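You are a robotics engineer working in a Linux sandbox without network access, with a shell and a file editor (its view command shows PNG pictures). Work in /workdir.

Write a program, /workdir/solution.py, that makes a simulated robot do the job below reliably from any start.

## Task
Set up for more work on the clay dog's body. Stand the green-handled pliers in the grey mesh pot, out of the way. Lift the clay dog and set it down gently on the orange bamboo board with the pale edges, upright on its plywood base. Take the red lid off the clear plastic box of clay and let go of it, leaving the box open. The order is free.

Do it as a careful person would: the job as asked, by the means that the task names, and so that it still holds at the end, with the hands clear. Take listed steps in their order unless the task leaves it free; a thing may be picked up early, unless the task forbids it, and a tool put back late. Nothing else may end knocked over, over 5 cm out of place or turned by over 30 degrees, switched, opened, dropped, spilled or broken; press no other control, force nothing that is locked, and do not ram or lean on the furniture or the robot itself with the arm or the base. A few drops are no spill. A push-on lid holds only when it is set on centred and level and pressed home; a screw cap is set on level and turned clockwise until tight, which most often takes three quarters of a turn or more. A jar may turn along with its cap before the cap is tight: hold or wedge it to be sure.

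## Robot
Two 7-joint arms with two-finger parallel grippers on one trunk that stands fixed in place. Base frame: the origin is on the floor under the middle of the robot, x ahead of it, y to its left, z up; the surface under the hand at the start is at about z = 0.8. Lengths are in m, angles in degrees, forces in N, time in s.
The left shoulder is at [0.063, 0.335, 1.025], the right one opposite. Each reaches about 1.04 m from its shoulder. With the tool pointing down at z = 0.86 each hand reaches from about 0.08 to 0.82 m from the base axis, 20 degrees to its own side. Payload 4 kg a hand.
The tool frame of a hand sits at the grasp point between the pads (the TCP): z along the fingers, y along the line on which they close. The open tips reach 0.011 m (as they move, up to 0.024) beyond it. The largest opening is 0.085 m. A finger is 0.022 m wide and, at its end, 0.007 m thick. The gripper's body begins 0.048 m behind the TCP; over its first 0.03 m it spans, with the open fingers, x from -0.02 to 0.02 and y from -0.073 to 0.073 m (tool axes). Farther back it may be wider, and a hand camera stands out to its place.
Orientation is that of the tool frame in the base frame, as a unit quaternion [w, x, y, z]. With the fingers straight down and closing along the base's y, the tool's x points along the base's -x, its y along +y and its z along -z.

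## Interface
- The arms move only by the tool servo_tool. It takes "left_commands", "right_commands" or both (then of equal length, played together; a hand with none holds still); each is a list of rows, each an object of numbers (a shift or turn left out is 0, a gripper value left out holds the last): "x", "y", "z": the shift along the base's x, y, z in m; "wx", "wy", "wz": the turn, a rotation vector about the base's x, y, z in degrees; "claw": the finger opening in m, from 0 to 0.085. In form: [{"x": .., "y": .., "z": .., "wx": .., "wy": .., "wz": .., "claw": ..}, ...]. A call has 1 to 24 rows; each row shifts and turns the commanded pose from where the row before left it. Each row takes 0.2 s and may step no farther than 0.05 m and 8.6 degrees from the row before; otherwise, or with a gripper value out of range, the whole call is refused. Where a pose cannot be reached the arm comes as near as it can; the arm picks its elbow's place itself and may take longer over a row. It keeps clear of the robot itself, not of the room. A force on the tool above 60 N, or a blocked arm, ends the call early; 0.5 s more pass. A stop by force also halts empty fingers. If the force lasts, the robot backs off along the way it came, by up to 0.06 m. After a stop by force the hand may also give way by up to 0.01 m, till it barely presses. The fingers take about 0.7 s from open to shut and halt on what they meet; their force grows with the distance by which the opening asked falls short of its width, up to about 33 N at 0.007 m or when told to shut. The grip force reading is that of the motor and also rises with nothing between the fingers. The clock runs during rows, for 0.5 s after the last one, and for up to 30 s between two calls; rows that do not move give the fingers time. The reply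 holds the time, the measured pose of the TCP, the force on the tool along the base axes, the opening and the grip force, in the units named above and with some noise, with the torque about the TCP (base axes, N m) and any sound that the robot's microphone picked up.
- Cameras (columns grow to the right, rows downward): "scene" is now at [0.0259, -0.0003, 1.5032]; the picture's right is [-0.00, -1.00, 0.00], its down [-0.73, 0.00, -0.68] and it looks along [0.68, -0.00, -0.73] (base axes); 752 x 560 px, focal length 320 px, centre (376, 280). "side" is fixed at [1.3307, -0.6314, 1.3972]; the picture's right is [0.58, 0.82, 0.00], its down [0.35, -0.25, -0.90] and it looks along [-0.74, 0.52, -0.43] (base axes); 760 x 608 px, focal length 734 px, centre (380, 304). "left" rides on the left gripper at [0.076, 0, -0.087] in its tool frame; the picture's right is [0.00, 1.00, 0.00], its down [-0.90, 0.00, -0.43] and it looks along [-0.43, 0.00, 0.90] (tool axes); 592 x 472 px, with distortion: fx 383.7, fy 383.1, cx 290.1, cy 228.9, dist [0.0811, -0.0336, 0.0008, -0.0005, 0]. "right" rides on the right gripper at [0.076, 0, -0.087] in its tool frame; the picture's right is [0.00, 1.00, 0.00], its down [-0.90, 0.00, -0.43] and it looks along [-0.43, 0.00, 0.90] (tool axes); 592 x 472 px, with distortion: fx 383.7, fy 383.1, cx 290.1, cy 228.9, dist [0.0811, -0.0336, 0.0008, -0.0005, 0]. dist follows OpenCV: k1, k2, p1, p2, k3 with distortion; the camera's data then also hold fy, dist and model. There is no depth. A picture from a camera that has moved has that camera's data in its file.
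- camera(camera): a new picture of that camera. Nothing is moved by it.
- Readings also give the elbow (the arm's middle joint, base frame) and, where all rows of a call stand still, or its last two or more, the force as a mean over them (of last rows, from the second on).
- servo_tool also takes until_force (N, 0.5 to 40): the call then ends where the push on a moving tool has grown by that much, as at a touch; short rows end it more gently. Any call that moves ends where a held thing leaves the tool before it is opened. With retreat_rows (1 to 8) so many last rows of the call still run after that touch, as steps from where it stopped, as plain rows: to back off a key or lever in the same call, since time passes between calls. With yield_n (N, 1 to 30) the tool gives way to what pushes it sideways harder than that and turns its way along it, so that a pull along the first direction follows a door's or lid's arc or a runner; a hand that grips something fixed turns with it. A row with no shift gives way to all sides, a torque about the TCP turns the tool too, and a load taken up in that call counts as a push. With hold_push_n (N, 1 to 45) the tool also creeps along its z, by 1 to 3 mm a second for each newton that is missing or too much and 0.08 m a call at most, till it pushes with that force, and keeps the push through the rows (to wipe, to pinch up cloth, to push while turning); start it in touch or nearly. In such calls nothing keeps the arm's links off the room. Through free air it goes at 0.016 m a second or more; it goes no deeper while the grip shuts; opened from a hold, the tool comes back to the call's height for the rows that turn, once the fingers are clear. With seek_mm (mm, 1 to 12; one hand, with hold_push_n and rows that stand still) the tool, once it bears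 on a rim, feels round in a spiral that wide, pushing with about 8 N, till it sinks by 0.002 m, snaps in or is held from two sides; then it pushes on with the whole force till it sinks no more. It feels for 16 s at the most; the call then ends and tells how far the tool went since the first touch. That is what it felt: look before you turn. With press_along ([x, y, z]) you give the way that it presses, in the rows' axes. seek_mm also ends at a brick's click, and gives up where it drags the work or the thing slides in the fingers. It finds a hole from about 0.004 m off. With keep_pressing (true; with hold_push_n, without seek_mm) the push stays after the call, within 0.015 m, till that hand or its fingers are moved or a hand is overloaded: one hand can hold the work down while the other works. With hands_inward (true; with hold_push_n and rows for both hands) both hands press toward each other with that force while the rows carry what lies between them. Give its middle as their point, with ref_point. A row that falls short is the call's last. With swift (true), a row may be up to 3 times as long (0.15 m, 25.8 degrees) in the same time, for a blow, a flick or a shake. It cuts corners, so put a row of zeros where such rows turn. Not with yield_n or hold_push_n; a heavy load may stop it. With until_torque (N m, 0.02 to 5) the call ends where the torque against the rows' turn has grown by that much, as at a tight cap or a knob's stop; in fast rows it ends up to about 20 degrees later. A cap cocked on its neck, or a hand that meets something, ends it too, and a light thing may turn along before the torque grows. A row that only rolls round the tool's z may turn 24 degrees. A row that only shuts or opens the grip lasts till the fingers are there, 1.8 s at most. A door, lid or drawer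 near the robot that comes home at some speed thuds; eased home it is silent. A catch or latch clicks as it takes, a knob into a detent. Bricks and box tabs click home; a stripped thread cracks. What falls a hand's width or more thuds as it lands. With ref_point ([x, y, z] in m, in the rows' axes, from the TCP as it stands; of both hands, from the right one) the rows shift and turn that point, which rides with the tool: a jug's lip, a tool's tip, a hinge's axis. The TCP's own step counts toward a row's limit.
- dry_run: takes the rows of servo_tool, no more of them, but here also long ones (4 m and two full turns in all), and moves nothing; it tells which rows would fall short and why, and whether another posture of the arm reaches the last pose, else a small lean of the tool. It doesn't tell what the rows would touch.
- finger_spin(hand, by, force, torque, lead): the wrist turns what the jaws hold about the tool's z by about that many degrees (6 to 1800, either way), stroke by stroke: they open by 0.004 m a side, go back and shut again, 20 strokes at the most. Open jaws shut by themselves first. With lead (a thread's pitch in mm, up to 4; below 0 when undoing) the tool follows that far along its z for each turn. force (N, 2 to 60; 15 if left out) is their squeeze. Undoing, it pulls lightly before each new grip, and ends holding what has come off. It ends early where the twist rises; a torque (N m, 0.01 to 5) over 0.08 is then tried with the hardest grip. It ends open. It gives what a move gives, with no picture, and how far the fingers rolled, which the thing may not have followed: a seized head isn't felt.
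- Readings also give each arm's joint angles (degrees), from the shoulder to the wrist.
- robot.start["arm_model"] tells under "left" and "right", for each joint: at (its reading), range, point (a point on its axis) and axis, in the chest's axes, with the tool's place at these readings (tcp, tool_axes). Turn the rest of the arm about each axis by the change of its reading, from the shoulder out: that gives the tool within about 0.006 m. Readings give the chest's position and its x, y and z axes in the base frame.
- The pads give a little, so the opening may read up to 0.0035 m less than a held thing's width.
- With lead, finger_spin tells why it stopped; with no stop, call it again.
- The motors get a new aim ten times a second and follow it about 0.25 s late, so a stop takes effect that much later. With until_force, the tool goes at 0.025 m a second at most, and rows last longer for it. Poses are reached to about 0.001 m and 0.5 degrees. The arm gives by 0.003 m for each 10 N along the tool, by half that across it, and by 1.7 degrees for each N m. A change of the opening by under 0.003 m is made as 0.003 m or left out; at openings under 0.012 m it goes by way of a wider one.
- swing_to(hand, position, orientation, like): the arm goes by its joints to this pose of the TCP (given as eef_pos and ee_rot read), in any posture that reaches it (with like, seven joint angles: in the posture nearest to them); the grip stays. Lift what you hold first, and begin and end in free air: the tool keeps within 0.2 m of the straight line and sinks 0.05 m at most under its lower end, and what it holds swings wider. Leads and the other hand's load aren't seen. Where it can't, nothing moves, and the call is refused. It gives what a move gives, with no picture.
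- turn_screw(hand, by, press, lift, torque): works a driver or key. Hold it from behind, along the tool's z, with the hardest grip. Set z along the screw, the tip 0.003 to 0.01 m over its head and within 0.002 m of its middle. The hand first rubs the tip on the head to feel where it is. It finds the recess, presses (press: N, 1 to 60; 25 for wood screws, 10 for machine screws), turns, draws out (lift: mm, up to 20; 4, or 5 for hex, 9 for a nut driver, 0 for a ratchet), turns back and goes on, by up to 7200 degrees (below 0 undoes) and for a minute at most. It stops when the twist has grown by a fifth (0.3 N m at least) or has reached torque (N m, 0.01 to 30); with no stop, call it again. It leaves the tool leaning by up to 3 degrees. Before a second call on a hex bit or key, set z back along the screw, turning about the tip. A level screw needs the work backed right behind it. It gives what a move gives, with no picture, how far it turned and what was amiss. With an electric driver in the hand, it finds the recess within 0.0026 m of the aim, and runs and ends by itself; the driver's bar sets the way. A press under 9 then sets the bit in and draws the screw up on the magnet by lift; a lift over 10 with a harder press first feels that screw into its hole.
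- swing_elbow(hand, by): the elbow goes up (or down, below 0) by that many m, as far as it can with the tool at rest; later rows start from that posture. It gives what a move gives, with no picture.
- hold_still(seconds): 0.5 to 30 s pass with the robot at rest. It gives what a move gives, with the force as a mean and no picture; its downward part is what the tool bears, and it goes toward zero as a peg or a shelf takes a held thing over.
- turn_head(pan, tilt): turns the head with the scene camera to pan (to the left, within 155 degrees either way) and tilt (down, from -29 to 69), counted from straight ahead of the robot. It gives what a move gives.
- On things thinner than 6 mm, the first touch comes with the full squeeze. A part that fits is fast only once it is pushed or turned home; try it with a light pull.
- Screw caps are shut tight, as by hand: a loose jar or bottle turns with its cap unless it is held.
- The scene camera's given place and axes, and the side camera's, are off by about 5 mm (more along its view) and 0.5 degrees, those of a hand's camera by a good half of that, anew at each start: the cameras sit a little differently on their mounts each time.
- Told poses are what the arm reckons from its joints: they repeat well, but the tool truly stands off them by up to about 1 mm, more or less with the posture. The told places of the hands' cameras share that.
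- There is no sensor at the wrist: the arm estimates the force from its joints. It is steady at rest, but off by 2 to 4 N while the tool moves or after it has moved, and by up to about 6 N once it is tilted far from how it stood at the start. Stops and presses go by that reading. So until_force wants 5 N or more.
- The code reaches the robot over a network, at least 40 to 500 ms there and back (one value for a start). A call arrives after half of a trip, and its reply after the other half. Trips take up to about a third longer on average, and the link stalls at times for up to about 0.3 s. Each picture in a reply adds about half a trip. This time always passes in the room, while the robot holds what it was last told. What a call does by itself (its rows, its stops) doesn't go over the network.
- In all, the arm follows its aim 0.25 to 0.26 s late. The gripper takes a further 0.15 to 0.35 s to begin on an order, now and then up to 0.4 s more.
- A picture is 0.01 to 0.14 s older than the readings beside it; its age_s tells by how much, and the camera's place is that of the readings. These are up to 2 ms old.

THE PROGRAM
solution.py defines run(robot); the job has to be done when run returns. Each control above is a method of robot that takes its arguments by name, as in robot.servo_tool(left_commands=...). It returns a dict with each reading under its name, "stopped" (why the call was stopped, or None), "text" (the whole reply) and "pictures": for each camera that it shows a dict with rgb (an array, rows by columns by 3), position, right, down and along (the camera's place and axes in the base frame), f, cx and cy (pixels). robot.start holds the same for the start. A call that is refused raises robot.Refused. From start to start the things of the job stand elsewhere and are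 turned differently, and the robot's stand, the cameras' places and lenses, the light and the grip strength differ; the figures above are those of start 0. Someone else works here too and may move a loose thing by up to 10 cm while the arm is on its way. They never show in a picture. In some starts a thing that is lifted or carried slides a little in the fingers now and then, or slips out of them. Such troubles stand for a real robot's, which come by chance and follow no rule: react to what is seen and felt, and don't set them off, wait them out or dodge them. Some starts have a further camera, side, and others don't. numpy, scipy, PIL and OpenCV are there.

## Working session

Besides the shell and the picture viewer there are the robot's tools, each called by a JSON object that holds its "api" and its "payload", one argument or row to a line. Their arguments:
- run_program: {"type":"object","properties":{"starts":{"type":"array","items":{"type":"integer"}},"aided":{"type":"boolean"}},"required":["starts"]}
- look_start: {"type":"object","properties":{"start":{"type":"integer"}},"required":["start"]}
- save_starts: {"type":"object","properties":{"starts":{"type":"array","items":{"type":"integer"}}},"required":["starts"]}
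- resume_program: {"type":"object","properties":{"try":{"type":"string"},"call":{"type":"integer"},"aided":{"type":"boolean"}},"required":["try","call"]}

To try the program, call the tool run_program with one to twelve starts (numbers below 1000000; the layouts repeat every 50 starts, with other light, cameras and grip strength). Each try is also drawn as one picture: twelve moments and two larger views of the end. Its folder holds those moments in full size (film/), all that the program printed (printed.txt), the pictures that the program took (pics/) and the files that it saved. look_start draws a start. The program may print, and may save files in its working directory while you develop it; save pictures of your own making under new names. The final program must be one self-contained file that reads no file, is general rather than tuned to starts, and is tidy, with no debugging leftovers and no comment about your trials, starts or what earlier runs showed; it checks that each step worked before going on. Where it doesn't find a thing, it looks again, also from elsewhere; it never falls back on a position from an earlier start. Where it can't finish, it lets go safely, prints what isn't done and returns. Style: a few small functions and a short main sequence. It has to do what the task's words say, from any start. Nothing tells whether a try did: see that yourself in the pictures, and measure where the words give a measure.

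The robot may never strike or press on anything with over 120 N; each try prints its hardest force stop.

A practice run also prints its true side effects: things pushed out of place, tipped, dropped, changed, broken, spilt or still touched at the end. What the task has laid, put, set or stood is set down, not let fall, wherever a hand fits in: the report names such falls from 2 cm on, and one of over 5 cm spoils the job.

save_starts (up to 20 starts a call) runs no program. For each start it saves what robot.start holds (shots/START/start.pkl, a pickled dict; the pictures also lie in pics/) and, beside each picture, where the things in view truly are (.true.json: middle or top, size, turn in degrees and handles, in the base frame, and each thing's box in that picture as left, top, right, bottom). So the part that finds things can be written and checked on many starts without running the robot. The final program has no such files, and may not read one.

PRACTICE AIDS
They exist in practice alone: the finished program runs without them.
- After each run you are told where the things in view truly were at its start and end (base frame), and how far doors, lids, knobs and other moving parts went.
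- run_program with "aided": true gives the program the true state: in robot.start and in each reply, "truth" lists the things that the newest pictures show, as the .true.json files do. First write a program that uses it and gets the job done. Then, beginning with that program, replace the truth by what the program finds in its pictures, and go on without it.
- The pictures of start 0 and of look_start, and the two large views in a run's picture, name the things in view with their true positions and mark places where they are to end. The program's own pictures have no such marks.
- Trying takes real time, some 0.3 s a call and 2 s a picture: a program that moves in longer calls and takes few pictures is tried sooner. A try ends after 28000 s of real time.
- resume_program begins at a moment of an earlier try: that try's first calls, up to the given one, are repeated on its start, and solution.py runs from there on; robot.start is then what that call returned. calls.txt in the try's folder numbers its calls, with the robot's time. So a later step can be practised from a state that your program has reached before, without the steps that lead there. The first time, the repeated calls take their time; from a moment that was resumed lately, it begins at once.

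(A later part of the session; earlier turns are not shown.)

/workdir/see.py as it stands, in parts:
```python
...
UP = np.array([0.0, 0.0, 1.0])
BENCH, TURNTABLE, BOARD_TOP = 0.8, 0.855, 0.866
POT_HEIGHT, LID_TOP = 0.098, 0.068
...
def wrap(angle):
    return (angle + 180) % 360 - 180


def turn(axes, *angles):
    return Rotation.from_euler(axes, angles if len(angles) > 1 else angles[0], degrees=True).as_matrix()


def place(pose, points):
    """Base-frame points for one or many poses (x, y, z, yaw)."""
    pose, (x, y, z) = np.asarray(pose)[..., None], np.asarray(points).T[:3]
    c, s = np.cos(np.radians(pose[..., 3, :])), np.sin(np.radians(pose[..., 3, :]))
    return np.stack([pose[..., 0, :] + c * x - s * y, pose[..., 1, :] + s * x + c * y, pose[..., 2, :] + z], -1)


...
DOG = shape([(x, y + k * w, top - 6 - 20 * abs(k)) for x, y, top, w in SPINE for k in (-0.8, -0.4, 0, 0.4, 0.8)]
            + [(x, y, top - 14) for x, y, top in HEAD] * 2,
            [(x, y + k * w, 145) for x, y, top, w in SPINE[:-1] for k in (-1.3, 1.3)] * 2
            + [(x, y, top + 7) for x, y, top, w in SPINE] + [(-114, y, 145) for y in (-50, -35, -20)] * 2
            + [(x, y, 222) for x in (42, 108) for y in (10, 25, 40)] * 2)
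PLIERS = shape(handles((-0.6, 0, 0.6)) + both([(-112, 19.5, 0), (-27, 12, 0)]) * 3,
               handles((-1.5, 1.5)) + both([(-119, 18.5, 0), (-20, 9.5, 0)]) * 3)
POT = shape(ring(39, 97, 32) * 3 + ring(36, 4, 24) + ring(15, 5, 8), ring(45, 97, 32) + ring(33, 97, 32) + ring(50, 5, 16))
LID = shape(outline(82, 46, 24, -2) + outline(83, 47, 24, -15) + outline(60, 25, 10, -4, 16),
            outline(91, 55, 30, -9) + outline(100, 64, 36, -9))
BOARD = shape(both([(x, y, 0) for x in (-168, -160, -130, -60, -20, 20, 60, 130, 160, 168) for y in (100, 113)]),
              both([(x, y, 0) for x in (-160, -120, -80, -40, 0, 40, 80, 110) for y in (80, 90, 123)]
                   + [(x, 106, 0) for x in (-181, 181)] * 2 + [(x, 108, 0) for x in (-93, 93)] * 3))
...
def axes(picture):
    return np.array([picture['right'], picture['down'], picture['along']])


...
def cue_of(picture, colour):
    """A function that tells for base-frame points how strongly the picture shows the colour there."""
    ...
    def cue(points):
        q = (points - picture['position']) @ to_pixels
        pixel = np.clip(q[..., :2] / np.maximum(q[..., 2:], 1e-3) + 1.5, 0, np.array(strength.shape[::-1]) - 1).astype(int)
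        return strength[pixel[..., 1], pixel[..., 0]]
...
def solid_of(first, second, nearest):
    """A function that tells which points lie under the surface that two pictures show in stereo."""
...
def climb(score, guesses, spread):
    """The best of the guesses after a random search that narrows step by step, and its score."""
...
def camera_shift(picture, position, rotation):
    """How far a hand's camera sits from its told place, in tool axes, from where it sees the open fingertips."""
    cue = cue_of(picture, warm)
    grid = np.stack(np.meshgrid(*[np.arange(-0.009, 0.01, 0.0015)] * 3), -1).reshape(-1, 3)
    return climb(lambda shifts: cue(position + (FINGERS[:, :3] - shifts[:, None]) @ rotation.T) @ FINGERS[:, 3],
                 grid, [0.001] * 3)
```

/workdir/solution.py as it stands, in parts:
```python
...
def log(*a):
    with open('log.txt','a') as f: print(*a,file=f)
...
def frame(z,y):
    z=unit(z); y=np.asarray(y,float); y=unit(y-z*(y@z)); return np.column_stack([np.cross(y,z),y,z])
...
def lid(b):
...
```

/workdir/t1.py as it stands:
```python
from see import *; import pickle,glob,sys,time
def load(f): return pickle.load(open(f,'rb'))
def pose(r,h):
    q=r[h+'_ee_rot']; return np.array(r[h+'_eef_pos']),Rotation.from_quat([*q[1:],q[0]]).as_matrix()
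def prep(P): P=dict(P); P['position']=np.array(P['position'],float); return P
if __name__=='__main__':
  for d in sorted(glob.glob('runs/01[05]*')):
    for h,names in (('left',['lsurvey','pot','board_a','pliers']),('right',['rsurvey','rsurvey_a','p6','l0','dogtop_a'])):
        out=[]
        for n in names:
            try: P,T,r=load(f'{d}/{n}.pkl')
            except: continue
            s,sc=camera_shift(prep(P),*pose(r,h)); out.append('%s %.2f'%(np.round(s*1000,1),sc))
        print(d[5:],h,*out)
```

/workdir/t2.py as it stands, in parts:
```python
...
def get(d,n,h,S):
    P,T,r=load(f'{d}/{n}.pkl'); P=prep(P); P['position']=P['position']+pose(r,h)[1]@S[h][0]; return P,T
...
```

```bash
cd /workdir && cat > act.py <<'E'


# ---------------------------------------------------------------- the hands

class Unfinished(Exception):
    pass


FINGERS_DOWN = np.diag([1.0, -1.0, -1.0])
OPEN, TIP, WRIST, STRETCH = 0.085, 0.024, 0.309, 0.72


def heading(azimuth):
    return turn('z', azimuth)[:, 0]


def azimuth_of(v):
    return np.degrees(np.arctan2(v[1], v[0]))


def leaning(azimuth, lean, roll=0):
    """Orientation of a hand whose camera stands out toward the azimuth and whose fingers lean that way."""
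    return turn('ZXY', azimuth, roll, -lean) @ FINGERS_DOWN


def tilted(down):
    """Orientation of a hand, tilted the shortest way so that this direction in tool axes points down."""
    return FINGERS_DOWN @ Rotation.align_vectors([UP], [down])[0].as_matrix()


class Hand:
    def __init__(self, robot, side, readings):
        self.robot, self.side, self.readings = robot, side, readings
        self.sign = 1 if side == 'left' else -1
        self.shoulder = np.array([0.063, 0.335 * self.sign, 1.025])
        self.shift, self.shift_score = np.zeros(3), 0

    def call(self, control, **arguments):
        reply = getattr(self.robot, control)(**arguments)
        self.readings.update(reply)
        return reply

    @property
    def position(self):
        return np.array(self.readings[self.side + '_eef_pos'])

    @property
    def rotation(self):
        return Rotation.from_quat(np.roll(self.readings[self.side + '_ee_rot'], -1)).as_matrix()

    @property
    def width(self):
        return self.readings[self.side + '_gripper_width']

    def bearing(self, position):
        return azimuth_of(position[:2] - self.shoulder[:2])

    def reaches(self, position, rotation):
        return np.linalg.norm(position - rotation[:, 2] * WRIST - self.shoulder) < STRETCH

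    def move(self, position, rotation=None, step=0.04, claw=None, touch=None):
        """Go straight to a pose, turning the way round that the wrist allows. Tells whether it ran to its end."""
        ends = self.rotation, self.rotation if rotation is None else rotation
        spins = [azimuth_of((r @ tilted(-r[2]).T)[:, 0]) for r in ends]
        spin = wrap(spins[1] - spins[0])
        wound = (spin - self.sign * self.readings[self.side + '_joint angles'][6]
                 - wrap(self.bearing(position) - self.bearing(self.position)))
        if abs(spin) > 45 and abs(wound) > 180:
            spin -= 360 * np.sign(wound)
        shift, bend = position - self.position, np.degrees(np.arccos(min(ends[0][2] @ ends[1][2], 1)))
        count = int(max(np.linalg.norm(shift) / step, np.hypot(spin, bend * 1.3) / min(7, step * 300))) + 1
        path = [turn('z', spins[0] + spin * t) @ tilted(-ends[0][2] * (1 - t) - ends[1][2] * t)
                for t in np.linspace(0, 1, count + 1)]
        rows = [dict(zip(('x', 'y', 'z', 'wx', 'wy', 'wz'),
                         np.r_[shift / count, Rotation.from_matrix(b @ a.T).as_rotvec(degrees=True)].tolist()),
                     **({} if claw is None else {'claw': claw})) for a, b in zip(path, path[1:])]
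        guard = {'until_force': touch} if touch else {}
        return not any(self.call('servo_tool', **{self.side + '_commands': rows[i:i + 24]}, **guard)['stopped']
                       for i in range(0, count, 24))

    def nudge(self, shift, **options):
        return self.move(self.position + shift, **options)

    def swing(self, position, rotation, joints):
        self.call('swing_to', hand=self.side, position=position.tolist(), like=joints,
                  orientation=np.roll(Rotation.from_matrix(rotation).as_quat(), 1).tolist())

    def grip(self, width):
        self.call('servo_tool', **{self.side + '_commands': [{'claw': width}]})

    def lower(self, height):
        """Go down until what the hand holds rests on something, to this height at the lowest. Tells whether it rests."""
        for _ in range(4):
            before = self.position[2]
            if self.nudge(UP * (height - before), step=0.004, touch=5.5):
                return False
            if before - self.position[2] < 0.003:
                break
        return True

    def look(self):
        """A picture of the hand's camera; its place is corrected from the clearest sight of the fingertips so far."""
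        picture = dict(self.call('camera', camera=self.side)['pictures'][self.side])
        picture['position'] = np.array(picture['position'], float)
        if self.width > OPEN - 0.001 and self.shift_score < 0.42:
            shift, score = camera_shift(picture, self.position, self.rotation)
            if score > max(self.shift_score, 0.3):
                self.shift, self.shift_score = shift, score
        picture['position'] += self.rotation @ self.shift
        return picture

    def aim(self, target, distance, azimuth=None, lean=30):
        """Point the camera at a target from above, leaning as far as the arm's reach asks."""
        for lean in range(lean, 80, 5):
            rotation = leaning(self.bearing(target) if azimuth is None else azimuth, lean)
            position = target - rotation @ ([0.076, 0, -0.087] + np.array([-0.43, 0, 0.9]) * distance)
            if self.reaches(position, rotation):
                break
        self.nudge(UP * max(0, min(position[2], 1.1) - self.position[2]))
        self.move(position, rotation, claw=OPEN)

    def park(self):
        self.nudge(UP * max(0, 1.12 - self.position[2]))
        self.move(np.array([0.37, 0.47 * self.sign, 1.27]), leaning(15 * self.sign, 25), claw=OPEN)


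# ---------------------------------------------------------------- finding things

VIEWPOINTS = np.array([(0.5, 0.3), (0.8, 0.15), (0.5, 0.0), (0.5, -0.3), (0.65, 0.45), (0.7, -0.2), (0.55, -0.55)])
LEFT_SIDE, FAR_SIDE, MIDDLE, RIGHT_SIDE = VIEWPOINTS[:4]


def sure(found, least):
    pose, score = found
    return pose if score > least else None


def see_pot(hand, near, reach):
    return sure(locate(cue_of(hand.look(), grey), POT, near, reach, [BENCH], [0]), 0.33)


def see_board(hand, near, reach):
    pose = sure(locate(cue_of(hand.look(), pale), BOARD, near, reach, [BOARD_TOP], range(-90, 90, 4)), 0.25)
    return pose


def see_lid(hand, near, reach):
    heights = [BENCH + LID_TOP, BENCH + 0.027]
    return sure(locate(cue_of(hand.look(), red), LID, near, reach, heights, range(-90, 90, 6), 0.003), 0.45)


def see_pliers(hand, near, reach):
    heights = np.array([BOARD_TOP, TURNTABLE, BENCH]) + 0.0055
    return sure(locate(cue_of(hand.look(), green), PLIERS, near, reach, heights, rise=0.003), 0.45)


def see_dog(hand, near, reach):
    first = hand.look()
    clear = first['position'][2] - 1.03
    hand.nudge(hand.rotation[:, 1] * clear * 0.1)
    return sure(locate(solid_of(first, hand.look(), clear * 0.6), DOG, near, reach, [BENCH, BOARD_TOP], rise=0.002), 0.5)


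def find(hand, see, name, near, height=BENCH, distance=0.38):
    """A thing's pose from a close look, searching from one viewpoint after another."""
    for spot in [near[:2], *sorted(VIEWPOINTS, key=lambda v: abs(np.linalg.norm(v - near[:2]) - 0.2))[:4]]:
        hand.aim(np.r_[spot, height], distance + 0.12)
        pose = see(hand, spot, 0.35)
        if pose is not None:
            hand.aim(pose[:3] + UP * max(0, height - pose[2]), distance)
            pose = see(hand, pose, 0.12)
        if pose is not None:
            return pose
    raise Unfinished('the %s cannot be seen' % name)


def same(pose, other, distance, angle=10, symmetry=1):
    return (other is not None and np.linalg.norm(pose[:2] - other[:2]) < distance
            and abs(wrap((pose[3] - other[3]) * symmetry)) < angle * symmetry)


def within(board, points, margin=0.0):
    """Which of the points lie over the board."""
    return (np.abs((points - board[:3]) @ turn('z', board[3]))[..., :2] < np.array([0.175, 0.1175]) - margin).all(-1)


# ---------------------------------------------------------------- the pliers

NOSE = np.array([0.067, 0, 0])


def handle_spot(side):
    return np.array([-0.085, side * 0.022, 0])


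def pliers_grasp(pliers, side, skew, lean, roll):
    rotation = leaning(pliers[3] + 180 + skew, lean, roll)
    return place(pliers, [handle_spot(side)])[0] - rotation[:, 2] * (TIP - 0.012), rotation


def plan_pliers(hand, pliers, board):
    """The handle and the least lean of the hand that reach it. The hand may roll far only past the board's edge."""
    options = []
    for side, skew, lean, roll in product((-1, 1), (0, -20, 20), range(-36, 13, 4), range(-26, 27, 2)):
        position, rotation = pliers_grasp(pliers, side, skew, lean, roll)
        across = rotation[:, 1] * -np.sign(rotation[2, 1])
        low_finger = place(pliers, [handle_spot(side)])[0] + across * 0.004 + np.outer([-0.013, 0.013], rotation[:, 0])
        free = pliers[2] > BOARD_TOP and not within(board, low_finger).any()
        wound = abs(wrap(pliers[3] + 180 + skew - hand.bearing(position)))
        if abs(roll) <= (26 if free else 10) and wound < 163 and hand.reaches(position + UP * 0.03, rotation):
            options.append((abs(roll) * (0.5 if free else 2) + abs(lean) + abs(skew) - 10 * free, side, skew, lean, roll))
    if not options:
        raise Unfinished('the pliers lie out of reach')
    return min(options)[1:]


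def take_pliers(hand, pliers, board):
    """Pick the pliers up by one handle. Gives that handle's side and the pliers' axes in the tool frame."""
    plan = plan_pliers(hand, pliers, board)
    position, rotation = pliers_grasp(pliers, *plan)
    hand.move(position + UP * 0.15 - heading(hand.bearing(position)) * 0.09, rotation)
    hand.move(position - rotation[:, 2] * 0.06, rotation, claw=0.021)
    for gap, tolerance in ((0.03, 0.015), (0, 0.008), (None, 0.008)):
        seen = see_pliers(hand, pliers, 0.03)
        if not same(pliers, seen, tolerance):
            return None
        if gap is not None:
            pliers = seen
            position, rotation = pliers_grasp(pliers, *plan)
            if not hand.move(position - rotation[:, 2] * gap, rotation, step=0.01 if gap else 0.003, touch=5):
                hand.nudge(-rotation[:, 2] * 0.0007)
    hand.grip(0)
    if hand.width > 0.007 and hand.width < 0.017:
        hand.nudge(UP * 0.025, step=0.01)
    if hand.width > 0.007 and hand.width < 0.017:
        return plan[0], rotation.T @ turn('z', pliers[3] + plan[1])


def fit_pliers(pictures, anchor, position, rotation, spread):
    """Where an anchor point on the pliers is and how they are turned, near a guess; spread is in the guess's axes."""
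    cues = [cue_of(picture, green) for picture in pictures]

    def posed(changes):
        return position + changes[..., :3] @ rotation.T, rotation @ Rotation.from_rotvec(changes[..., 3:], degrees=True).as_matrix()

    def score(changes):
        places, turns = posed(changes)
        points = places[:, None] + (PLIERS[:, :3] - anchor) @ turns.transpose(0, 2, 1)
        return np.mean([cue(points) @ PLIERS[:, 3] for cue in cues], 0) - 0.01 * ((changes / spread) ** 2).sum(1)
    change, quality = climb(score, np.random.default_rng(0).normal(size=(20000, 6)) * spread, np.array(spread) / 4)
    return *posed(change), quality


def stands_in(pot, watcher):
    spread = [0.004, 0.02, 0.02, 90, 25, 25]
    nose, rotation, quality = fit_pliers([watcher.look()], NOSE, pot[:3] + UP * 0.006, turn('y', 90), spread)
    return quality > 0.3 and np.linalg.norm(nose - pot[:3]) < 0.05 and rotation[2, 0] < -0.7


def insert_pliers(hand, watcher, side, held, pot):
    """Lower the pliers nose first into the pot, leaning so that their weight keeps the loose handle shut."""
    spot, grasped = handle_spot(side), np.array([0, 0, TIP - 0.012])
    hand.nudge(UP * 0.08 - heading(hand.bearing(hand.position)) * 0.1)
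    for height in (0.16, 0.14, 0.115, 0.07):
        rotation = tilted(held @ heading(side * 16))
        rotation = turn('z', hand.bearing(pot) - 75 - azimuth_of(rotation[:, 2])) @ rotation
        nose, slant = rotation @ (grasped + held @ (NOSE - spot)), (rotation @ held)[:, 0] * [1, 1, 0]
        target = pot[:3] + UP * height + slant * 0.03
        hand.move(target - nose, rotation, step=0.035 if height > 0.15 else 0.01)
        if hand.width < 0.007:
            return
        picture = watcher.look()
        seen = sure(locate(cue_of(picture, grey), POT, pot, 0.15, [BENCH], [0]), 0.33)
        if seen is None or (height < 0.1 and not same(pot, seen, 0.015, 360)):
            raise Unfinished('lost sight of the pot')
        pot[:2] = seen[:2]
        if height > 0.15:
            at, axes_, quality = fit_pliers([picture, hand.look()], spot, hand.position + hand.rotation @ grasped,
                                            hand.rotation @ held, [0.006, 0.002, 0.006, 6, 20, 4])
            if quality > 0.3:
                grasped, held = hand.rotation.T @ (at - hand.position), hand.rotation.T @ axes_
    hand.move(pot[:3] + UP * 0.03 + slant * 0.06 - nose, step=0.01, touch=5.5)
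    hand.lower(BENCH - 0.01 - nose[2])
    hand.nudge(UP * 0.001)
    hand.grip(0.024)
    hand.nudge(-hand.rotation[:, 2] * 0.07, step=0.01)
    hand.nudge(UP * 0.2)


def stow_pliers(left, right, scene):
    pot, near = find(left, see_pot, 'pot', LEFT_SIDE), FAR_SIDE
    for _ in range(6):
        pliers = find(left, see_pliers, 'pliers', near)
        scene['board'] = board = see_board(left, FAR_SIDE, 0.25) if 'board' not in scene else scene['board']
        taken, near = take_pliers(left, pliers, board), pliers
        if not taken:
            left.grip(0.024)
            left.nudge(-left.rotation[:, 2] * 0.05, step=0.02)
            continue
        right.aim(pot[:3] + UP * 0.16, 0.38, azimuth=70, lean=65)
        insert_pliers(left, right, *taken, pot)
        if stands_in(pot, right):
            return
        right.park()
        near = pot
    raise Unfinished('the pliers do not stay in the fingers')


# ---------------------------------------------------------------- the dog

PLINTH = [(x, y, 0) for x in (-0.12, 0.12) for y in (-0.062, 0.04)]


def dog_grasp(dog, lean, spin=0):
    """Round the chest from above, with the camera toward the head, or toward the tail for a spin of 180."""
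    return place(dog, [(0.012, -0.02, 0.16 + 0.012 * (lean / 50) ** 2)])[0], leaning(dog[3] + spin, lean)


def take_dog(hand, dog, lean, spin=0):
    position, rotation = dog_grasp(dog, lean, spin)
    hand.move(position + UP * 0.13, rotation)
    for gap in (0.085, 0.055, 0.025, 0):
        hand.move(position + UP * gap, rotation, step=0.02, touch=None if gap > 0.06 else 5)
        hand.look()
        hand.nudge(heading(dog[3]) * -0.008)
        hand.look()
    hand.move(position, rotation, step=0.005)
    hand.grip(0)
    if 0.04 < hand.width < 0.065:
        hand.nudge(UP * 0.022, step=0.005)
    return hand.width > 0.04


def carry_dog(hand, route, lean, spin=0):
    """Carry the held dog along the route and set it down at its end."""
    for pose in route:
        if hand.width > 0.04:
            hand.move(*dog_grasp(pose + [0, 0, 0.022, 0], lean, spin), step=0.022)
    if hand.width > 0.04:
        hand.lower(hand.position[2] - 0.035)


def let_go(hand):
    hand.grip(OPEN)
    hand.nudge(-hand.rotation[:, 2] * 0.08, step=0.02)
    hand.nudge(-hand.rotation[:, 2] * 0.04 + UP * 0.08)


def plan_board(hand, board):
    """A pose of the dog wholly on the board, clear of its far end, and the least lean that reaches it."""
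    for lean, skew in ((25, 0), (30, 10), (35, 18), (40, 22), (44, 26), (48, 26), (52, 28)):
        goal = np.r_[board[:3], board[3] + skew * np.sign(wrap(hand.bearing(board) - board[3]))]
        goal[:3] += heading(board[3]) * -0.03 + heading(goal[3] + 90) * 0.011
        if hand.reaches(*dog_grasp(goal + [0, 0, 0.022, 0], lean)):
            break
    return goal, lean


def move_dog(left, right, scene):
    """The right hand stands the dog beside the box, head forward; from there the left hand reaches the board."""
    box = find(left, see_lid, 'box', MIDDLE)
    board = find(left, see_board, 'board', FAR_SIDE, BOARD_TOP)
    left.park()
    stage, dog, hand = np.r_[box[:2] + [0.03, -0.27], BENCH, -40], np.r_[RIGHT_SIDE, BENCH, 0], right
    for _ in range(9):
        dog = find(hand, see_dog, 'dog', dog, dog[2] + 0.17, 0.3)
        if dog[2] > BOARD_TOP - 0.006 and within(board, place(dog, PLINTH), -0.005).all():
            return
        needed = left if dog[2] > BENCH + 0.03 or same(stage, dog, 0.08, 20) else right
        if needed is not hand:
            hand.park()
            hand = needed
        elif hand is right:
            lean, spin = (25, 0) if abs(wrap(dog[3] - right.bearing(dog))) < 100 else (0, 180)
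            if take_dog(right, dog, lean, spin):
                carry_dog(right, [np.r_[stage[:3], dog[3]], stage], lean, spin)
                dog, hand = stage, left
            let_go(right)
            if hand is left:
                right.park()
        else:
            goal, lean = plan_board(left, board)
            if take_dog(left, dog, lean):
                halfway = np.r_[goal[:2] - [0.18, 0.2], goal[2:]]
                carry_dog(left, [np.r_[dog[:2], BOARD_TOP, dog[3]], *[halfway] * (dog[0] < halfway[0]), goal], lean)
                dog = np.r_[left.position[:2], goal[2:]]
            let_go(left)
    raise Unfinished('the dog does not stay in the fingers')


# ---------------------------------------------------------------- the lid

def hold_box(hand, box):
    """Take the box by its near end, under the lid."""
    rotation = leaning(box[3], 70)
    hand.move(np.array([0.38, 0.15 * hand.sign, 1.2]), leaning(-20 * hand.sign, 40))
    hand.swing(place(box, [(-0.071, 0, 0.12)])[0], rotation, [70, 50, -26, 113, -82, -93, 9])
    for back, rise in ((0.101, 0.08), (0.101, 0.02), (0.076, 0.002), (0.056, 0)):
        position = place(np.r_[box[:2], BENCH, box[3]], [(-back, 0, 0.0185 + rise)])[0]
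        hand.move(position, leaning(box[3], 70), step=0.03 if back > 0.1 else 0.005, touch=None if rise > 0.05 else 6)
        seen = see_lid(hand, box, 0.03)
        if not same(box, seen, 0.015):
            return None
        if rise > 0.01:
            box = seen
    hand.grip(0)
    return box if 0.065 < hand.width < 0.083 else None


def leave_box(hand):
    hand.grip(OPEN)
    hand.nudge(-hand.rotation[:, 2] * 0.048, step=0.01)
    hand.nudge(UP * 0.17)


def pinch_lid(hand, lid):
    """Pinch the raised rim of the lid's long side."""
    rim, rotation = place(lid, [(-0.035, 0.043 * hand.sign, TIP)])[0], leaning(lid[3], -10)
    hand.move(rim + [0.05, 0.02 * hand.sign, 0.18], rotation, claw=0.03)
    hand.move(rim + UP * 0.015, rotation)
    hand.lower(rim[2] - 0.015)
    hand.nudge(UP * 0.0008)
    hand.grip(0)
    return 0.008 < hand.width < 0.017


def open_box(left, right, scene):
    box = find(left, see_lid, 'lid', MIDDLE)
    left.park()
    box = hold_box(right, box)
    pinch_lid(left, box)
    left.nudge(UP * 0.035, step=0.002)
    left.nudge(np.array([0.02, -0.15, 0]), step=0.03)
    left.move(np.r_[left.position[:2], BENCH + 0.06], step=0.02)
    left.lower(BENCH + 0.035)
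    left.grip(0.03)
    left.nudge(UP * 0.2)
    leave_box(right)
    right.park()
    find(left, see_lid, 'lid', box)


def run(robot):
    readings, scene = dict(robot.start), {}
    left, right = Hand(robot, 'left', readings), Hand(robot, 'right', readings)
    for job in (stow_pliers, move_dog, open_box):
        left.park()
        right.park()
        try:
            job(left, right, scene)
        except (Unfinished, robot.Refused) as reason:
            print('Not done:', job.__name__, reason)
    left.park()
    right.park()
E
sed -i '1i from itertools import product\n' see.py
cat > dbg.py <<'E'


# ======== practice logging (not part of the final program)
import pickle as _pk, sys as _sys
_T={}; _N=[0]; _H={}
def _log(*a):
    with open('log.txt','a') as f: print(*a,file=f)
def _r(v,n=3): return '['+' '.join(('%.*f'%(n,x)) for x in v)+']'
_NAMES={'pliers':'long-nosed pliers','pot':'tool pot','lid':'lid','board':'bamboo board','dog':'clay dog model'}
def _truth(what):
    t=_T.get(_NAMES[what])
    if t is None: return None
    c=np.array(t['centre']); y=t.get('yaw') or 0
    if what=='pliers': return np.r_[place([*c,y],[[.024,.0105,0]])[0],y]
    if what=='pot': return np.r_[c[:2],c[2]-.049,0]
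    if what=='lid': return np.r_[c[:2],c[2]+.009,y]
    if what=='board': return np.r_[c[:2],.866,y+90]
    if what=='dog': return np.r_[c[:2],c[2]-.123,y+90]
_call=Hand.call
def _dcall(self,control,**a):
    _H[self.side]=self
    rep=_call(self,control,**a); _N[0]+=1
    t=rep.get('truth') or []
    if isinstance(t,dict): t=t.get('things',[])
    if control=='camera':
        for x in t: _T[x['name']]=x
    return rep
Hand.call=_dcall
def _state(h):
    l=h.readings; s=h.side
    st=(l.get('stopped') or ''); st='TOUCH' if 'changed' in st else st[-50:]
    return '#%d t%.0f %s %s F%s w%.4f q%s %s'%(_N[0],l['clock'],s[0].upper(),_r(h.position),_r(l[s+'_ft_force'],0),h.width,_r(l[s+'_joint angles'],0),st)
def _who():
    f=_sys._getframe(2)
    while f.f_code.co_name in ('nudge','_dmove','lower'): f=f.f_back
    return f.f_code.co_name
_move=Hand.move
def _dmove(self,position,rotation=None,**k):
    R=self.rotation if rotation is None else rotation
    ok=_move(self,position,rotation,**k); e=np.linalg.norm(self.position-position)*1000; a=np.degrees(Rotation.from_matrix(R@self.rotation.T).magnitude())
    _log(_who(),_state(self),'ERR %.0f %.0f'%(e,a) if ok and (e>4 or a>2) else ''); return ok
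Hand.move=_dmove
_grip=Hand.grip
def _dgrip(self,w): _grip(self,w); _log(_who(),'grip',w,_state(self))
Hand.grip=_dgrip
_look=Hand.look
def _dlook(self):
    P=_look(self); _pk.dump((P,dict(_T),{k:v for k,v in self.readings.items() if k not in('pictures','truth','arm_model')},self.side),open('%03d_%s.pkl'%(_N[0],_who()),'wb')); return P
Hand.look=_dlook
_locate=locate
def locate(cue,model,*a,**k):
    p,s=_locate(cue,model,*a,**k); what=[n for n,m in (('pliers',PLIERS),('pot',POT),('lid',LID),('board',BOARD),('dog',DOG)) if m.shape==model.shape][0]
    t=_truth(what); sym={'pot':.01,'lid':180,'board':180}.get(what,360)
    _log('  SEE #%d'%_N[0],what,_r(p[:3]),'%.0f'%p[3],'score %.2f'%s,'' if t is None else 'err %s %.1f tilt %s'%(_r((p-t)[:3]*1000,1),(p[3]-t[3]+sym/2)%sym-sym/2,_T[_NAMES[what]].get('tilt'))); return p,s
def _wrap(name,fmt):
    f=globals()[name]
    def g(*a,**k):
        r=f(*a,**k); _log('  ',name,fmt(r,a)); return r
    g.__name__=name; globals()[name]=g
_wrap('camera_shift',lambda r,a:'%s %.2f'%(_r(r[0]*1000,1),r[1]))
_wrap('plan_pliers',lambda r,a:r)
_wrap('plan_board',lambda r,a:(_r(r[0]),r[1]))
_wrap('fit_pliers',lambda r,a:'d%s rot%s q%.2f'%(_r(a[3].T@(r[0]-a[2])*1000,1),_r(Rotation.from_matrix(a[3].T@r[1]).as_rotvec(degrees=True),0),r[2]))
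E
cat > mk.sh <<'E'
#!/bin/bash
cat see.py act.py $@ > solution.py; python3 -c "import solution"
E
./mk.sh dbg.py
```

```text
(no output)
```

{"api": "run_program", "payload": {
  "starts": [0,9],
  "aided": true
}}

```text
start 0: the program crashed; ended at 245 s after 135 calls; force stops 0; side effects: dog model is still touched; picture: runs/016_start0/film.png
truly, at the start (base frame, m): long-nosed pliers middle [0.743, 0.158, 0.871], turned -121.0 degrees; tool pot middle [0.36, 0.421, 0.849], turned -120.0 degrees; clay dog model middle [0.507, -0.322, 0.923], turned 179.0 degrees; bamboo board middle [0.838, 0.102, 0.86], turned -69.0 degrees; scrap box middle [0.42, 0.07, 0.83], turned 0.0 degrees; lid middle [0.42, 0.07, 0.859], turned 0.0 degrees; thick clay roll middle [0.418, 0.072, 0.82]; steel spatula middle [0.695, -0.138, 0.858], turned -95.0 degrees; purple clay shaper middle [0.74, -0.136, 0.858], turned -107.0 degrees; clay strip middle [0.467, -0.369, 0.823]; clay nugget middle [0.762, -0.205, 0.86]
truly, at the end (base frame, m): long-nosed pliers middle [0.366, 0.436, 0.885], turned -149.0 degrees; tool pot middle [0.359, 0.421, 0.849], turned -120.0 degrees; clay dog model middle [0.455, -0.2, 0.944], turned -132.0 degrees; bamboo board middle [0.838, 0.102, 0.86], turned -69.0 degrees; scrap box middle [0.42, 0.07, 0.83], turned 0.0 degrees; clay strip middle [0.465, -0.261, 0.845]; steel spatula middle [0.695, -0.138, 0.858], turned -95.0 degrees; lid middle [0.42, 0.07, 0.859], turned 0.0 degrees; purple clay shaper middle [0.74, -0.136, 0.858], turned -107.0 degrees; clay nugget middle [0.762, -0.205, 0.86]; thick clay roll middle [0.418, 0.072, 0.82]; clay crumb middle [0.785, -0.255, 0.857], turned -20.0 degrees; middle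 bench drawer middle [0.521, -0.05, 0.663], slid to 0.0 (shut 0.0, open 0.36); calipers leg middle [0.6, -0.57, 0.804], turned to 0.0 degrees (shut -10.0, open 70.0); clay twist middle [0.84, -0.123, 0.862]; calipers middle [0.64, -0.592, 0.804], turned -84.0 degrees
truly, parts that move: pliers arm turns from 0 (shut) to 32 (open) degrees: 0 at the start, 0 to 0.7 on the way, -0 at the end; plywood turntable turns from 0 (shut) to 360 (open) degrees: 0 at the start, -0.1 to 0 on the way, -0 at the end; left bench drawer slides from 0 (shut) to 360 (open) mm: 0 at the start, 0 to 0 on the way, 0 at the end; calipers leg turns from -10 (shut) to 70 (open) degrees: 0 at the start, 0 to 0 on the way, 0 at the end; middle bench drawer slides from 0 (shut) to 360 (open) mm: 0 at the start, 0 to 0 on the way, 0 at the end; right bench drawer slides from 0 (shut) to 360 (open) mm: 0 at the start, 0 to 0 on the way, 0 at the end
Traceback (most recent call last):
  File "solution.py", line 657, in run
    job(left, right, scene)
    ~~~^^^^^^^^^^^^^^^^^^^^
  File "solution.py", line 592, in move_dog
    carry_dog(left, [np.r_[dog[:2], BOARD_TOP, dog[3]], *[halfway] * (dog[0] < halfway[0]), goal], lean)
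                                                         ~~~~~~~~~~^~~~~~~~~~~~~~~~~~~~~~~
TypeError: can't multiply sequence by non-int of type 'numpy.bool'

start 9: the program crashed; ended at 260 s after 205 calls; force stops 0; side effects: dog model is still touched; picture: runs/016_start9/film.png
truly, at the start (base frame, m): long-nosed pliers middle [0.843, 0.158, 0.871], turned -121.0 degrees; tool pot middle [0.532, 0.27, 0.849], turned -10.0 degrees; clay dog model middle [0.465, -0.22, 0.923], turned 18.0 degrees; bamboo board middle [0.938, 0.102, 0.86], turned -69.0 degrees; scrap box middle [0.52, 0.07, 0.83], turned 0.0 degrees; clay strip middle [0.486, -0.163, 0.823]; lid middle [0.52, 0.07, 0.859], turned 0.0 degrees; thick clay roll middle [0.518, 0.072, 0.82]; steel spatula middle [0.795, -0.138, 0.858], turned -95.0 degrees
truly, at the end (base frame, m): long-nosed pliers middle [0.499, 0.266, 0.886], turned -127.0 degrees; tool pot middle [0.508, 0.246, 0.849], turned -29.0 degrees; clay dog model middle [0.556, -0.215, 0.938], turned -138.0 degrees; bamboo board middle [0.938, 0.102, 0.86], turned -69.0 degrees; scrap box middle [0.52, 0.07, 0.83], turned 0.0 degrees; clay strip middle [0.552, -0.274, 0.838]; steel spatula middle [0.795, -0.138, 0.858], turned -95.0 degrees; lid middle [0.52, 0.07, 0.859], turned 0.0 degrees; purple clay shaper middle [0.84, -0.136, 0.858], turned -107.0 degrees; clay nugget middle [0.862, -0.206, 0.86]; thick clay roll middle [0.518, 0.072, 0.82]; middle bench drawer middle [0.621, -0.05, 0.663], slid to 0.0 (shut 0.0, open 0.36); calipers leg middle [0.7, -0.57, 0.804], turned to 0.0 degrees (shut -10.0, open 70.0); calipers middle [0.74, -0.592, 0.804], turned -84.0 degrees; clay twist middle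 [0.94, -0.123, 0.862]
truly, parts that move: pliers arm turns from 0 (shut) to 32 (open) degrees: 0 at the start, 0 to 32 on the way, 1.9 at the end; plywood turntable turns from 0 (shut) to 360 (open) degrees: 0 at the start, 0 to 0 on the way, -0 at the end; left bench drawer slides from 0 (shut) to 360 (open) mm: 0 at the start, 0 to 0 on the way, 0 at the end; middle bench drawer slides from 0 (shut) to 360 (open) mm: 0 at the start, 0 to 0 on the way, 0 at the end; calipers leg turns from -10 (shut) to 70 (open) degrees: 0 at the start, 0 to 0 on the way, 0 at the end
Traceback (most recent call last):
  File "solution.py", line 657, in run
    job(left, right, scene)
    ~~~^^^^^^^^^^^^^^^^^^^^
  File "solution.py", line 592, in move_dog
    carry_dog(left, [np.r_[dog[:2], BOARD_TOP, dog[3]], *[halfway] * (dog[0] < halfway[0]), goal], lean)
                                                         ~~~~~~~~~~^~~~~~~~~~~~~~~~~~~~~~~
TypeError: can't multiply sequence by non-int of type 'numpy.bool'
```

```bash
cd /workdir && cat > lg.sh <<'E'
#!/bin/bash
# lg.sh rundir [q]  compact log
if [ "$2" = q ]; then cat $1/log.txt; else sed -E 's/ q\[[^]]*\]//' $1/log.txt; fi | sed -E 's/0\.([0-9]{3})/.\1/g;s/ tilt 0$//;s/  +/ /g'
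E
./lg.sh runs/016_start0 q | head -90
```

```text
park #1 t1 L [.323 .193 1.225] F[0 -0 -0] w.0851 q[33 -1 6 74 0 106 153] 
park #3 t9 L [.369 .469 1.272] F[1 1 0] w.0851 q[-6 -12 16 80 0 87 8] 
park #4 t10 R [.450 -.094 1.124] F[0 -0 1] w.0851 q[19 21 -19 67 7 93 143] 
park #6 t18 R [.369 -.471 1.269] F[2 0 2] w.0851 q[-20 -12 7 81 -4 86 12] 
aim #7 t19 L [.369 .469 1.272] F[1 1 -0] w.0851 q[-6 -12 16 80 0 87 8] 
aim #8 t22 L [.440 .306 1.183] F[2 1 -1] w.0851 q[2 -12 -0 99 -1 63 2] 
 camera_shift [2.1 -0.7 -3.4] 0.37
 SEE #9 pot [.362 .423 .800] 5 score 0.49 err [2.1 2.2 0.0] -0.0
aim #10 t25 L [.439 .305 1.184] F[1 1 -1] w.0851 q[2 -12 -0 99 -1 63 2] 
aim #11 t27 L [.312 .409 1.064] F[1 0 0] w.0851 q[-7 -29 6 130 6 48 -7] 
 camera_shift [1.5 -0.5 -2.9] 0.32
 SEE #12 pot [.360 .423 .800] -2 score 0.69 err [0.4 1.8 0.0] 0.0
aim #13 t29 L [.311 .408 1.100] F[0 1 -2] w.0851 q[-6 -30 5 124 6 56 -6] 
aim #14 t33 L [.741 .166 1.184] F[1 1 -1] w.0851 q[9 36 -11 39 8 76 -2] 
 camera_shift [1.8 -1.3 -3.5] 0.50
 SEE #15 pliers [.740 .135 .855] 239 score 0.70 err [0.3 2.5 -15.7] -0.3
aim #16 t36 L [.741 .165 1.183] F[2 1 -1] w.0851 q[10 36 -11 39 8 76 -2] 
aim #17 t38 L [.690 .150 1.121] F[1 2 0] w.0851 q[9 27 -12 66 8 58 -4] 
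 SEE #18 pliers [.740 .134 .867] 239 score 0.85 err [0.7 1.6 -3.6] -0.1
 SEE #19 board [.839 .102 .866] 20 score 0.42 err [0.7 -0.1 0.0] -0.6
 plan_pliers (-1, 0, 0, -4)
take_pliers #20 t44 L [.677 .233 1.030] F[2 -1 -1] w.0851 q[9 44 4 44 -4 88 -66] 
take_pliers #21 t46 L [.761 .221 .939] F[-0 0 1] w.0212 q[9 64 4 20 -6 93 -66] 
 SEE #22 pliers [.736 .135 .872] 239 score 0.78 err [-3.4 2.7 0.7] -0.1
take_pliers #23 t49 L [.759 .220 .914] F[0 -2 0] w.0212 q[9 62 4 28 -5 86 -66] 
 SEE #24 pliers [.737 .136 .872] 239 score 0.78 err [-3.0 3.9 1.2] -0.4
take_pliers #25 t53 L [.763 .220 .887] F[0 0 3] w.0212 q[9 63 4 30 -5 83 -66] 
 SEE #26 pliers [.736 .134 .871] 239 score 0.62 err [-4.4 1.1 0.5] -0.4
take_pliers grip 0 #27 t56 L [.762 .220 .885] F[0 0 2] w.0120 q[9 64 4 29 -6 84 -66] 
take_pliers #28 t57 L [.762 .220 .909] F[3 -0 -1] w.0120 q[9 64 4 26 -6 88 -66] 
aim #29 t58 R [.369 -.471 1.269] F[2 -0 1] w.0851 q[-20 -12 8 81 -4 86 12] 
aim #30 t67 R [.295 .235 1.149] F[-1 2 2] w.0851 q[-101 -9 -160 112 -116 11 118] ERR 6 1
insert_pliers #31 t69 L [.663 .236 .988] F[-0 -1 -4] w.0120 q[6 42 -5 56 2 79 -68] 
insert_pliers #32 t76 L [.399 .465 1.102] F[-0 0 -4] w.0120 q[-91 45 -38 107 -52 90 122] 
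 camera_shift [1.9 0.1 -2.9] 0.36
 SEE #33 pot [.361 .421 .800] 3 score 0.64 err [0.7 0.1 0.0] 0.0
 fit_pliers d[3.1 0.9 -7.0] rot[6 5 1] q0.41
insert_pliers #35 t80 L [.399 .465 1.085] F[1 -0 -4] w.0120 q[-90 42 -36 106 -49 88 120] 
 camera_shift [2.1 0.0 -3.3] 0.36
 SEE #36 pot [.361 .421 .800] 1 score 0.62 err [0.9 0.4 0.0] 0.0
insert_pliers #37 t83 L [.399 .465 1.059] F[0 1 -4] w.0120 q[-89 45 -36 107 -48 86 124] 
 camera_shift [2.0 0.1 -3.2] 0.36
 SEE #38 pot [.361 .421 .800] 1 score 0.62 err [0.8 0.3 0.0] -0.0
insert_pliers #39 t86 L [.399 .466 1.015] F[1 1 -2] w.0120 q[-88 51 -34 108 -46 82 128] 
 camera_shift [1.8 0.1 -3.0] 0.37
 SEE #40 pot [.361 .421 .800] 2 score 0.62 err [0.7 0.1 0.0] -0.0
insert_pliers #41 t90 L [.392 .462 .975] F[2 0 -3] w.0120 q[-88 56 -32 109 -44 78 133] 
insert_pliers #42 t93 L [.392 .462 .948] F[1 -0 -4] w.0120 q[-87 59 -31 109 -43 77 135] TOUCH 
insert_pliers #43 t94 L [.392 .463 .948] F[0 0 -3] w.0120 q[-87 59 -31 109 -43 76 135] TOUCH 
insert_pliers #44 t95 L [.392 .462 .949] F[1 1 -5] w.0120 q[-87 59 -31 109 -42 76 135] 
insert_pliers grip .024 #45 t97 L [.392 .462 .949] F[1 1 -4] w.0239 q[-87 59 -31 109 -43 76 135] 
insert_pliers #46 t99 L [.355 .521 .955] F[-0 -0 -2] w.0239 q[-92 59 -29 100 -38 87 131] 
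insert_pliers #47 t101 L [.356 .521 1.156] F[0 -2 -3] w.0239 q[-96 38 -35 95 -48 103 112] 
 camera_shift [1.7 0.0 -2.8] 0.36
 fit_pliers d[-11.3 -7.4 -23.2] rot[52 11 -10] q0.49
park #49 t104 L [.356 .521 1.155] F[0 -2 -3] w.0239 q[-96 38 -35 95 -48 103 112] 
park #50 t107 L [.369 .469 1.270] F[1 0 -1] w.0851 q[-118 -23 -44 79 -38 101 47] 
park #51 t108 R [.295 .235 1.148] F[1 1 1] w.0851 q[-101 -9 -160 112 -116 11 118] 
park #52 t117 R [.371 -.471 1.271] F[1 0 2] w.0851 q[-5 -12 17 80 0 86 8] 
aim #53 t118 L [.369 .469 1.270] F[1 0 -0] w.0851 q[-118 -23 -44 79 -38 101 47] 
aim #54 t122 L [.452 .039 1.183] F[1 -0 -1] w.0851 q[-91 -44 -60 85 -66 97 51] 
 SEE #55 lid [.424 .072 .866] 0 score 0.95 err [4.3 2.1 -2.4] 0.2
aim #56 t125 L [.451 .038 1.184] F[1 -1 -1] w.0851 q[-91 -44 -60 85 -66 97 51] 
aim #57 t127 L [.382 .102 1.130] F[-0 -0 -1] w.0851 q[-68 -36 -52 106 -52 79 55] 
 SEE #58 lid [.423 .072 .860] -1 score 1.00 err [3.5 1.7 -8.1] -0.8
aim #59 t130 L [.382 .102 1.130] F[-0 -1 -1] w.0851 q[-68 -36 -52 106 -52 80 55] 
aim #60 t132 L [.709 .174 1.243] F[0 -0 -1] w.0851 q[-143 -41 -96 43 -65 90 24] 
 SEE #61 board [.840 .105 .866] 21 score 0.48 err [2.4 2.8 0.0] -0.4
aim #62 t134 L [.709 .174 1.243] F[0 -0 -1] w.0851 q[-142 -40 -95 44 -65 89 25] 
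aim #63 t136 L [.790 .119 1.131] F[1 0 1] w.0851 q[-152 -54 -102 28 -71 88 17] 
 SEE #64 board [.841 .103 .866] 21 score 0.48 err [2.9 0.8 0.0] -0.1
park #65 t138 L [.790 .119 1.131] F[2 1 -0] w.0851 q[-152 -54 -102 28 -71 87 17] 
park #66 t142 L [.371 .470 1.270] F[0 0 -0] w.0851 q[-112 -20 -44 79 -34 98 43] 
aim #67 t144 R [.371 -.471 1.271] F[1 0 2] w.0851 q[-5 -12 17 80 0 86 8] 
aim #68 t146 R [.446 -.303 1.274] F[-0 0 2] w.0851 q[4 -9 0 80 0 79 1] 
 camera_shift [2.2 0.6 -3.1] 0.43
see_dog #70 t148 R [.448 -.340 1.275] F[0 1 2] w.0851 q[2 -9 6 80 -3 79 8] 
 SEE #71 dog [.502 -.325 .794] 267 score 0.92 err [-5.1 -2.8 -6.4] -1.7
aim #72 t151 R [.448 -.339 1.274] F[1 1 2] w.0851 q[2 -9 6 80 -3 79 8] 
aim #73 t153 R [.456 -.326 1.154] F[-0 1 2] w.0851 q[2 -10 2 103 -0 57 1] 
see_dog #75 t154 R [.456 -.351 1.155] F[1 0 1] w.0851 q[1 -10 6 103 -3 57 7] 
 SEE #76 dog [.504 -.323 .793] 269 score 0.94 err [-3.4 -0.7 -6.9] 0.2
take_dog #77 t160 R [.485 -.334 1.086] F[-2 -1 2] w.0851 q[7 20 -13 81 28 90 -114] 
take_dog #78 t162 R [.483 -.334 1.040] F[-0 -0 1] w.0851 q[8 21 -13 88 28 82 -117] 
take_dog #80 t163 R [.483 -.326 1.041] F[-2 -2 1] w.0851 q[8 21 -13 87 28 83 -118] 
take_dog #82 t166 R [.484 -.334 1.011] F[1 -1 2] w.0851 q[8 22 -12 91 29 78 -119] 
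take_dog #84 t168 R [.484 -.326 1.011] F[-0 0 2] w.0851 q[9 23 -12 91 28 78 -120] 
take_dog #86 t171 R [.483 -.334 .981] F[-0 -2 2] w.0851 q[8 24 -12 95 29 73 -121] 
take_dog #88 t173 R [.483 -.326 .982] F[-0 -2 2] w.0851 q[9 24 -12 94 29 74 -122] 
take_dog #90 t176 R [.483 -.335 .955] F[1 0 2] w.0851 q[8 26 -12 97 31 70 -124] 
```

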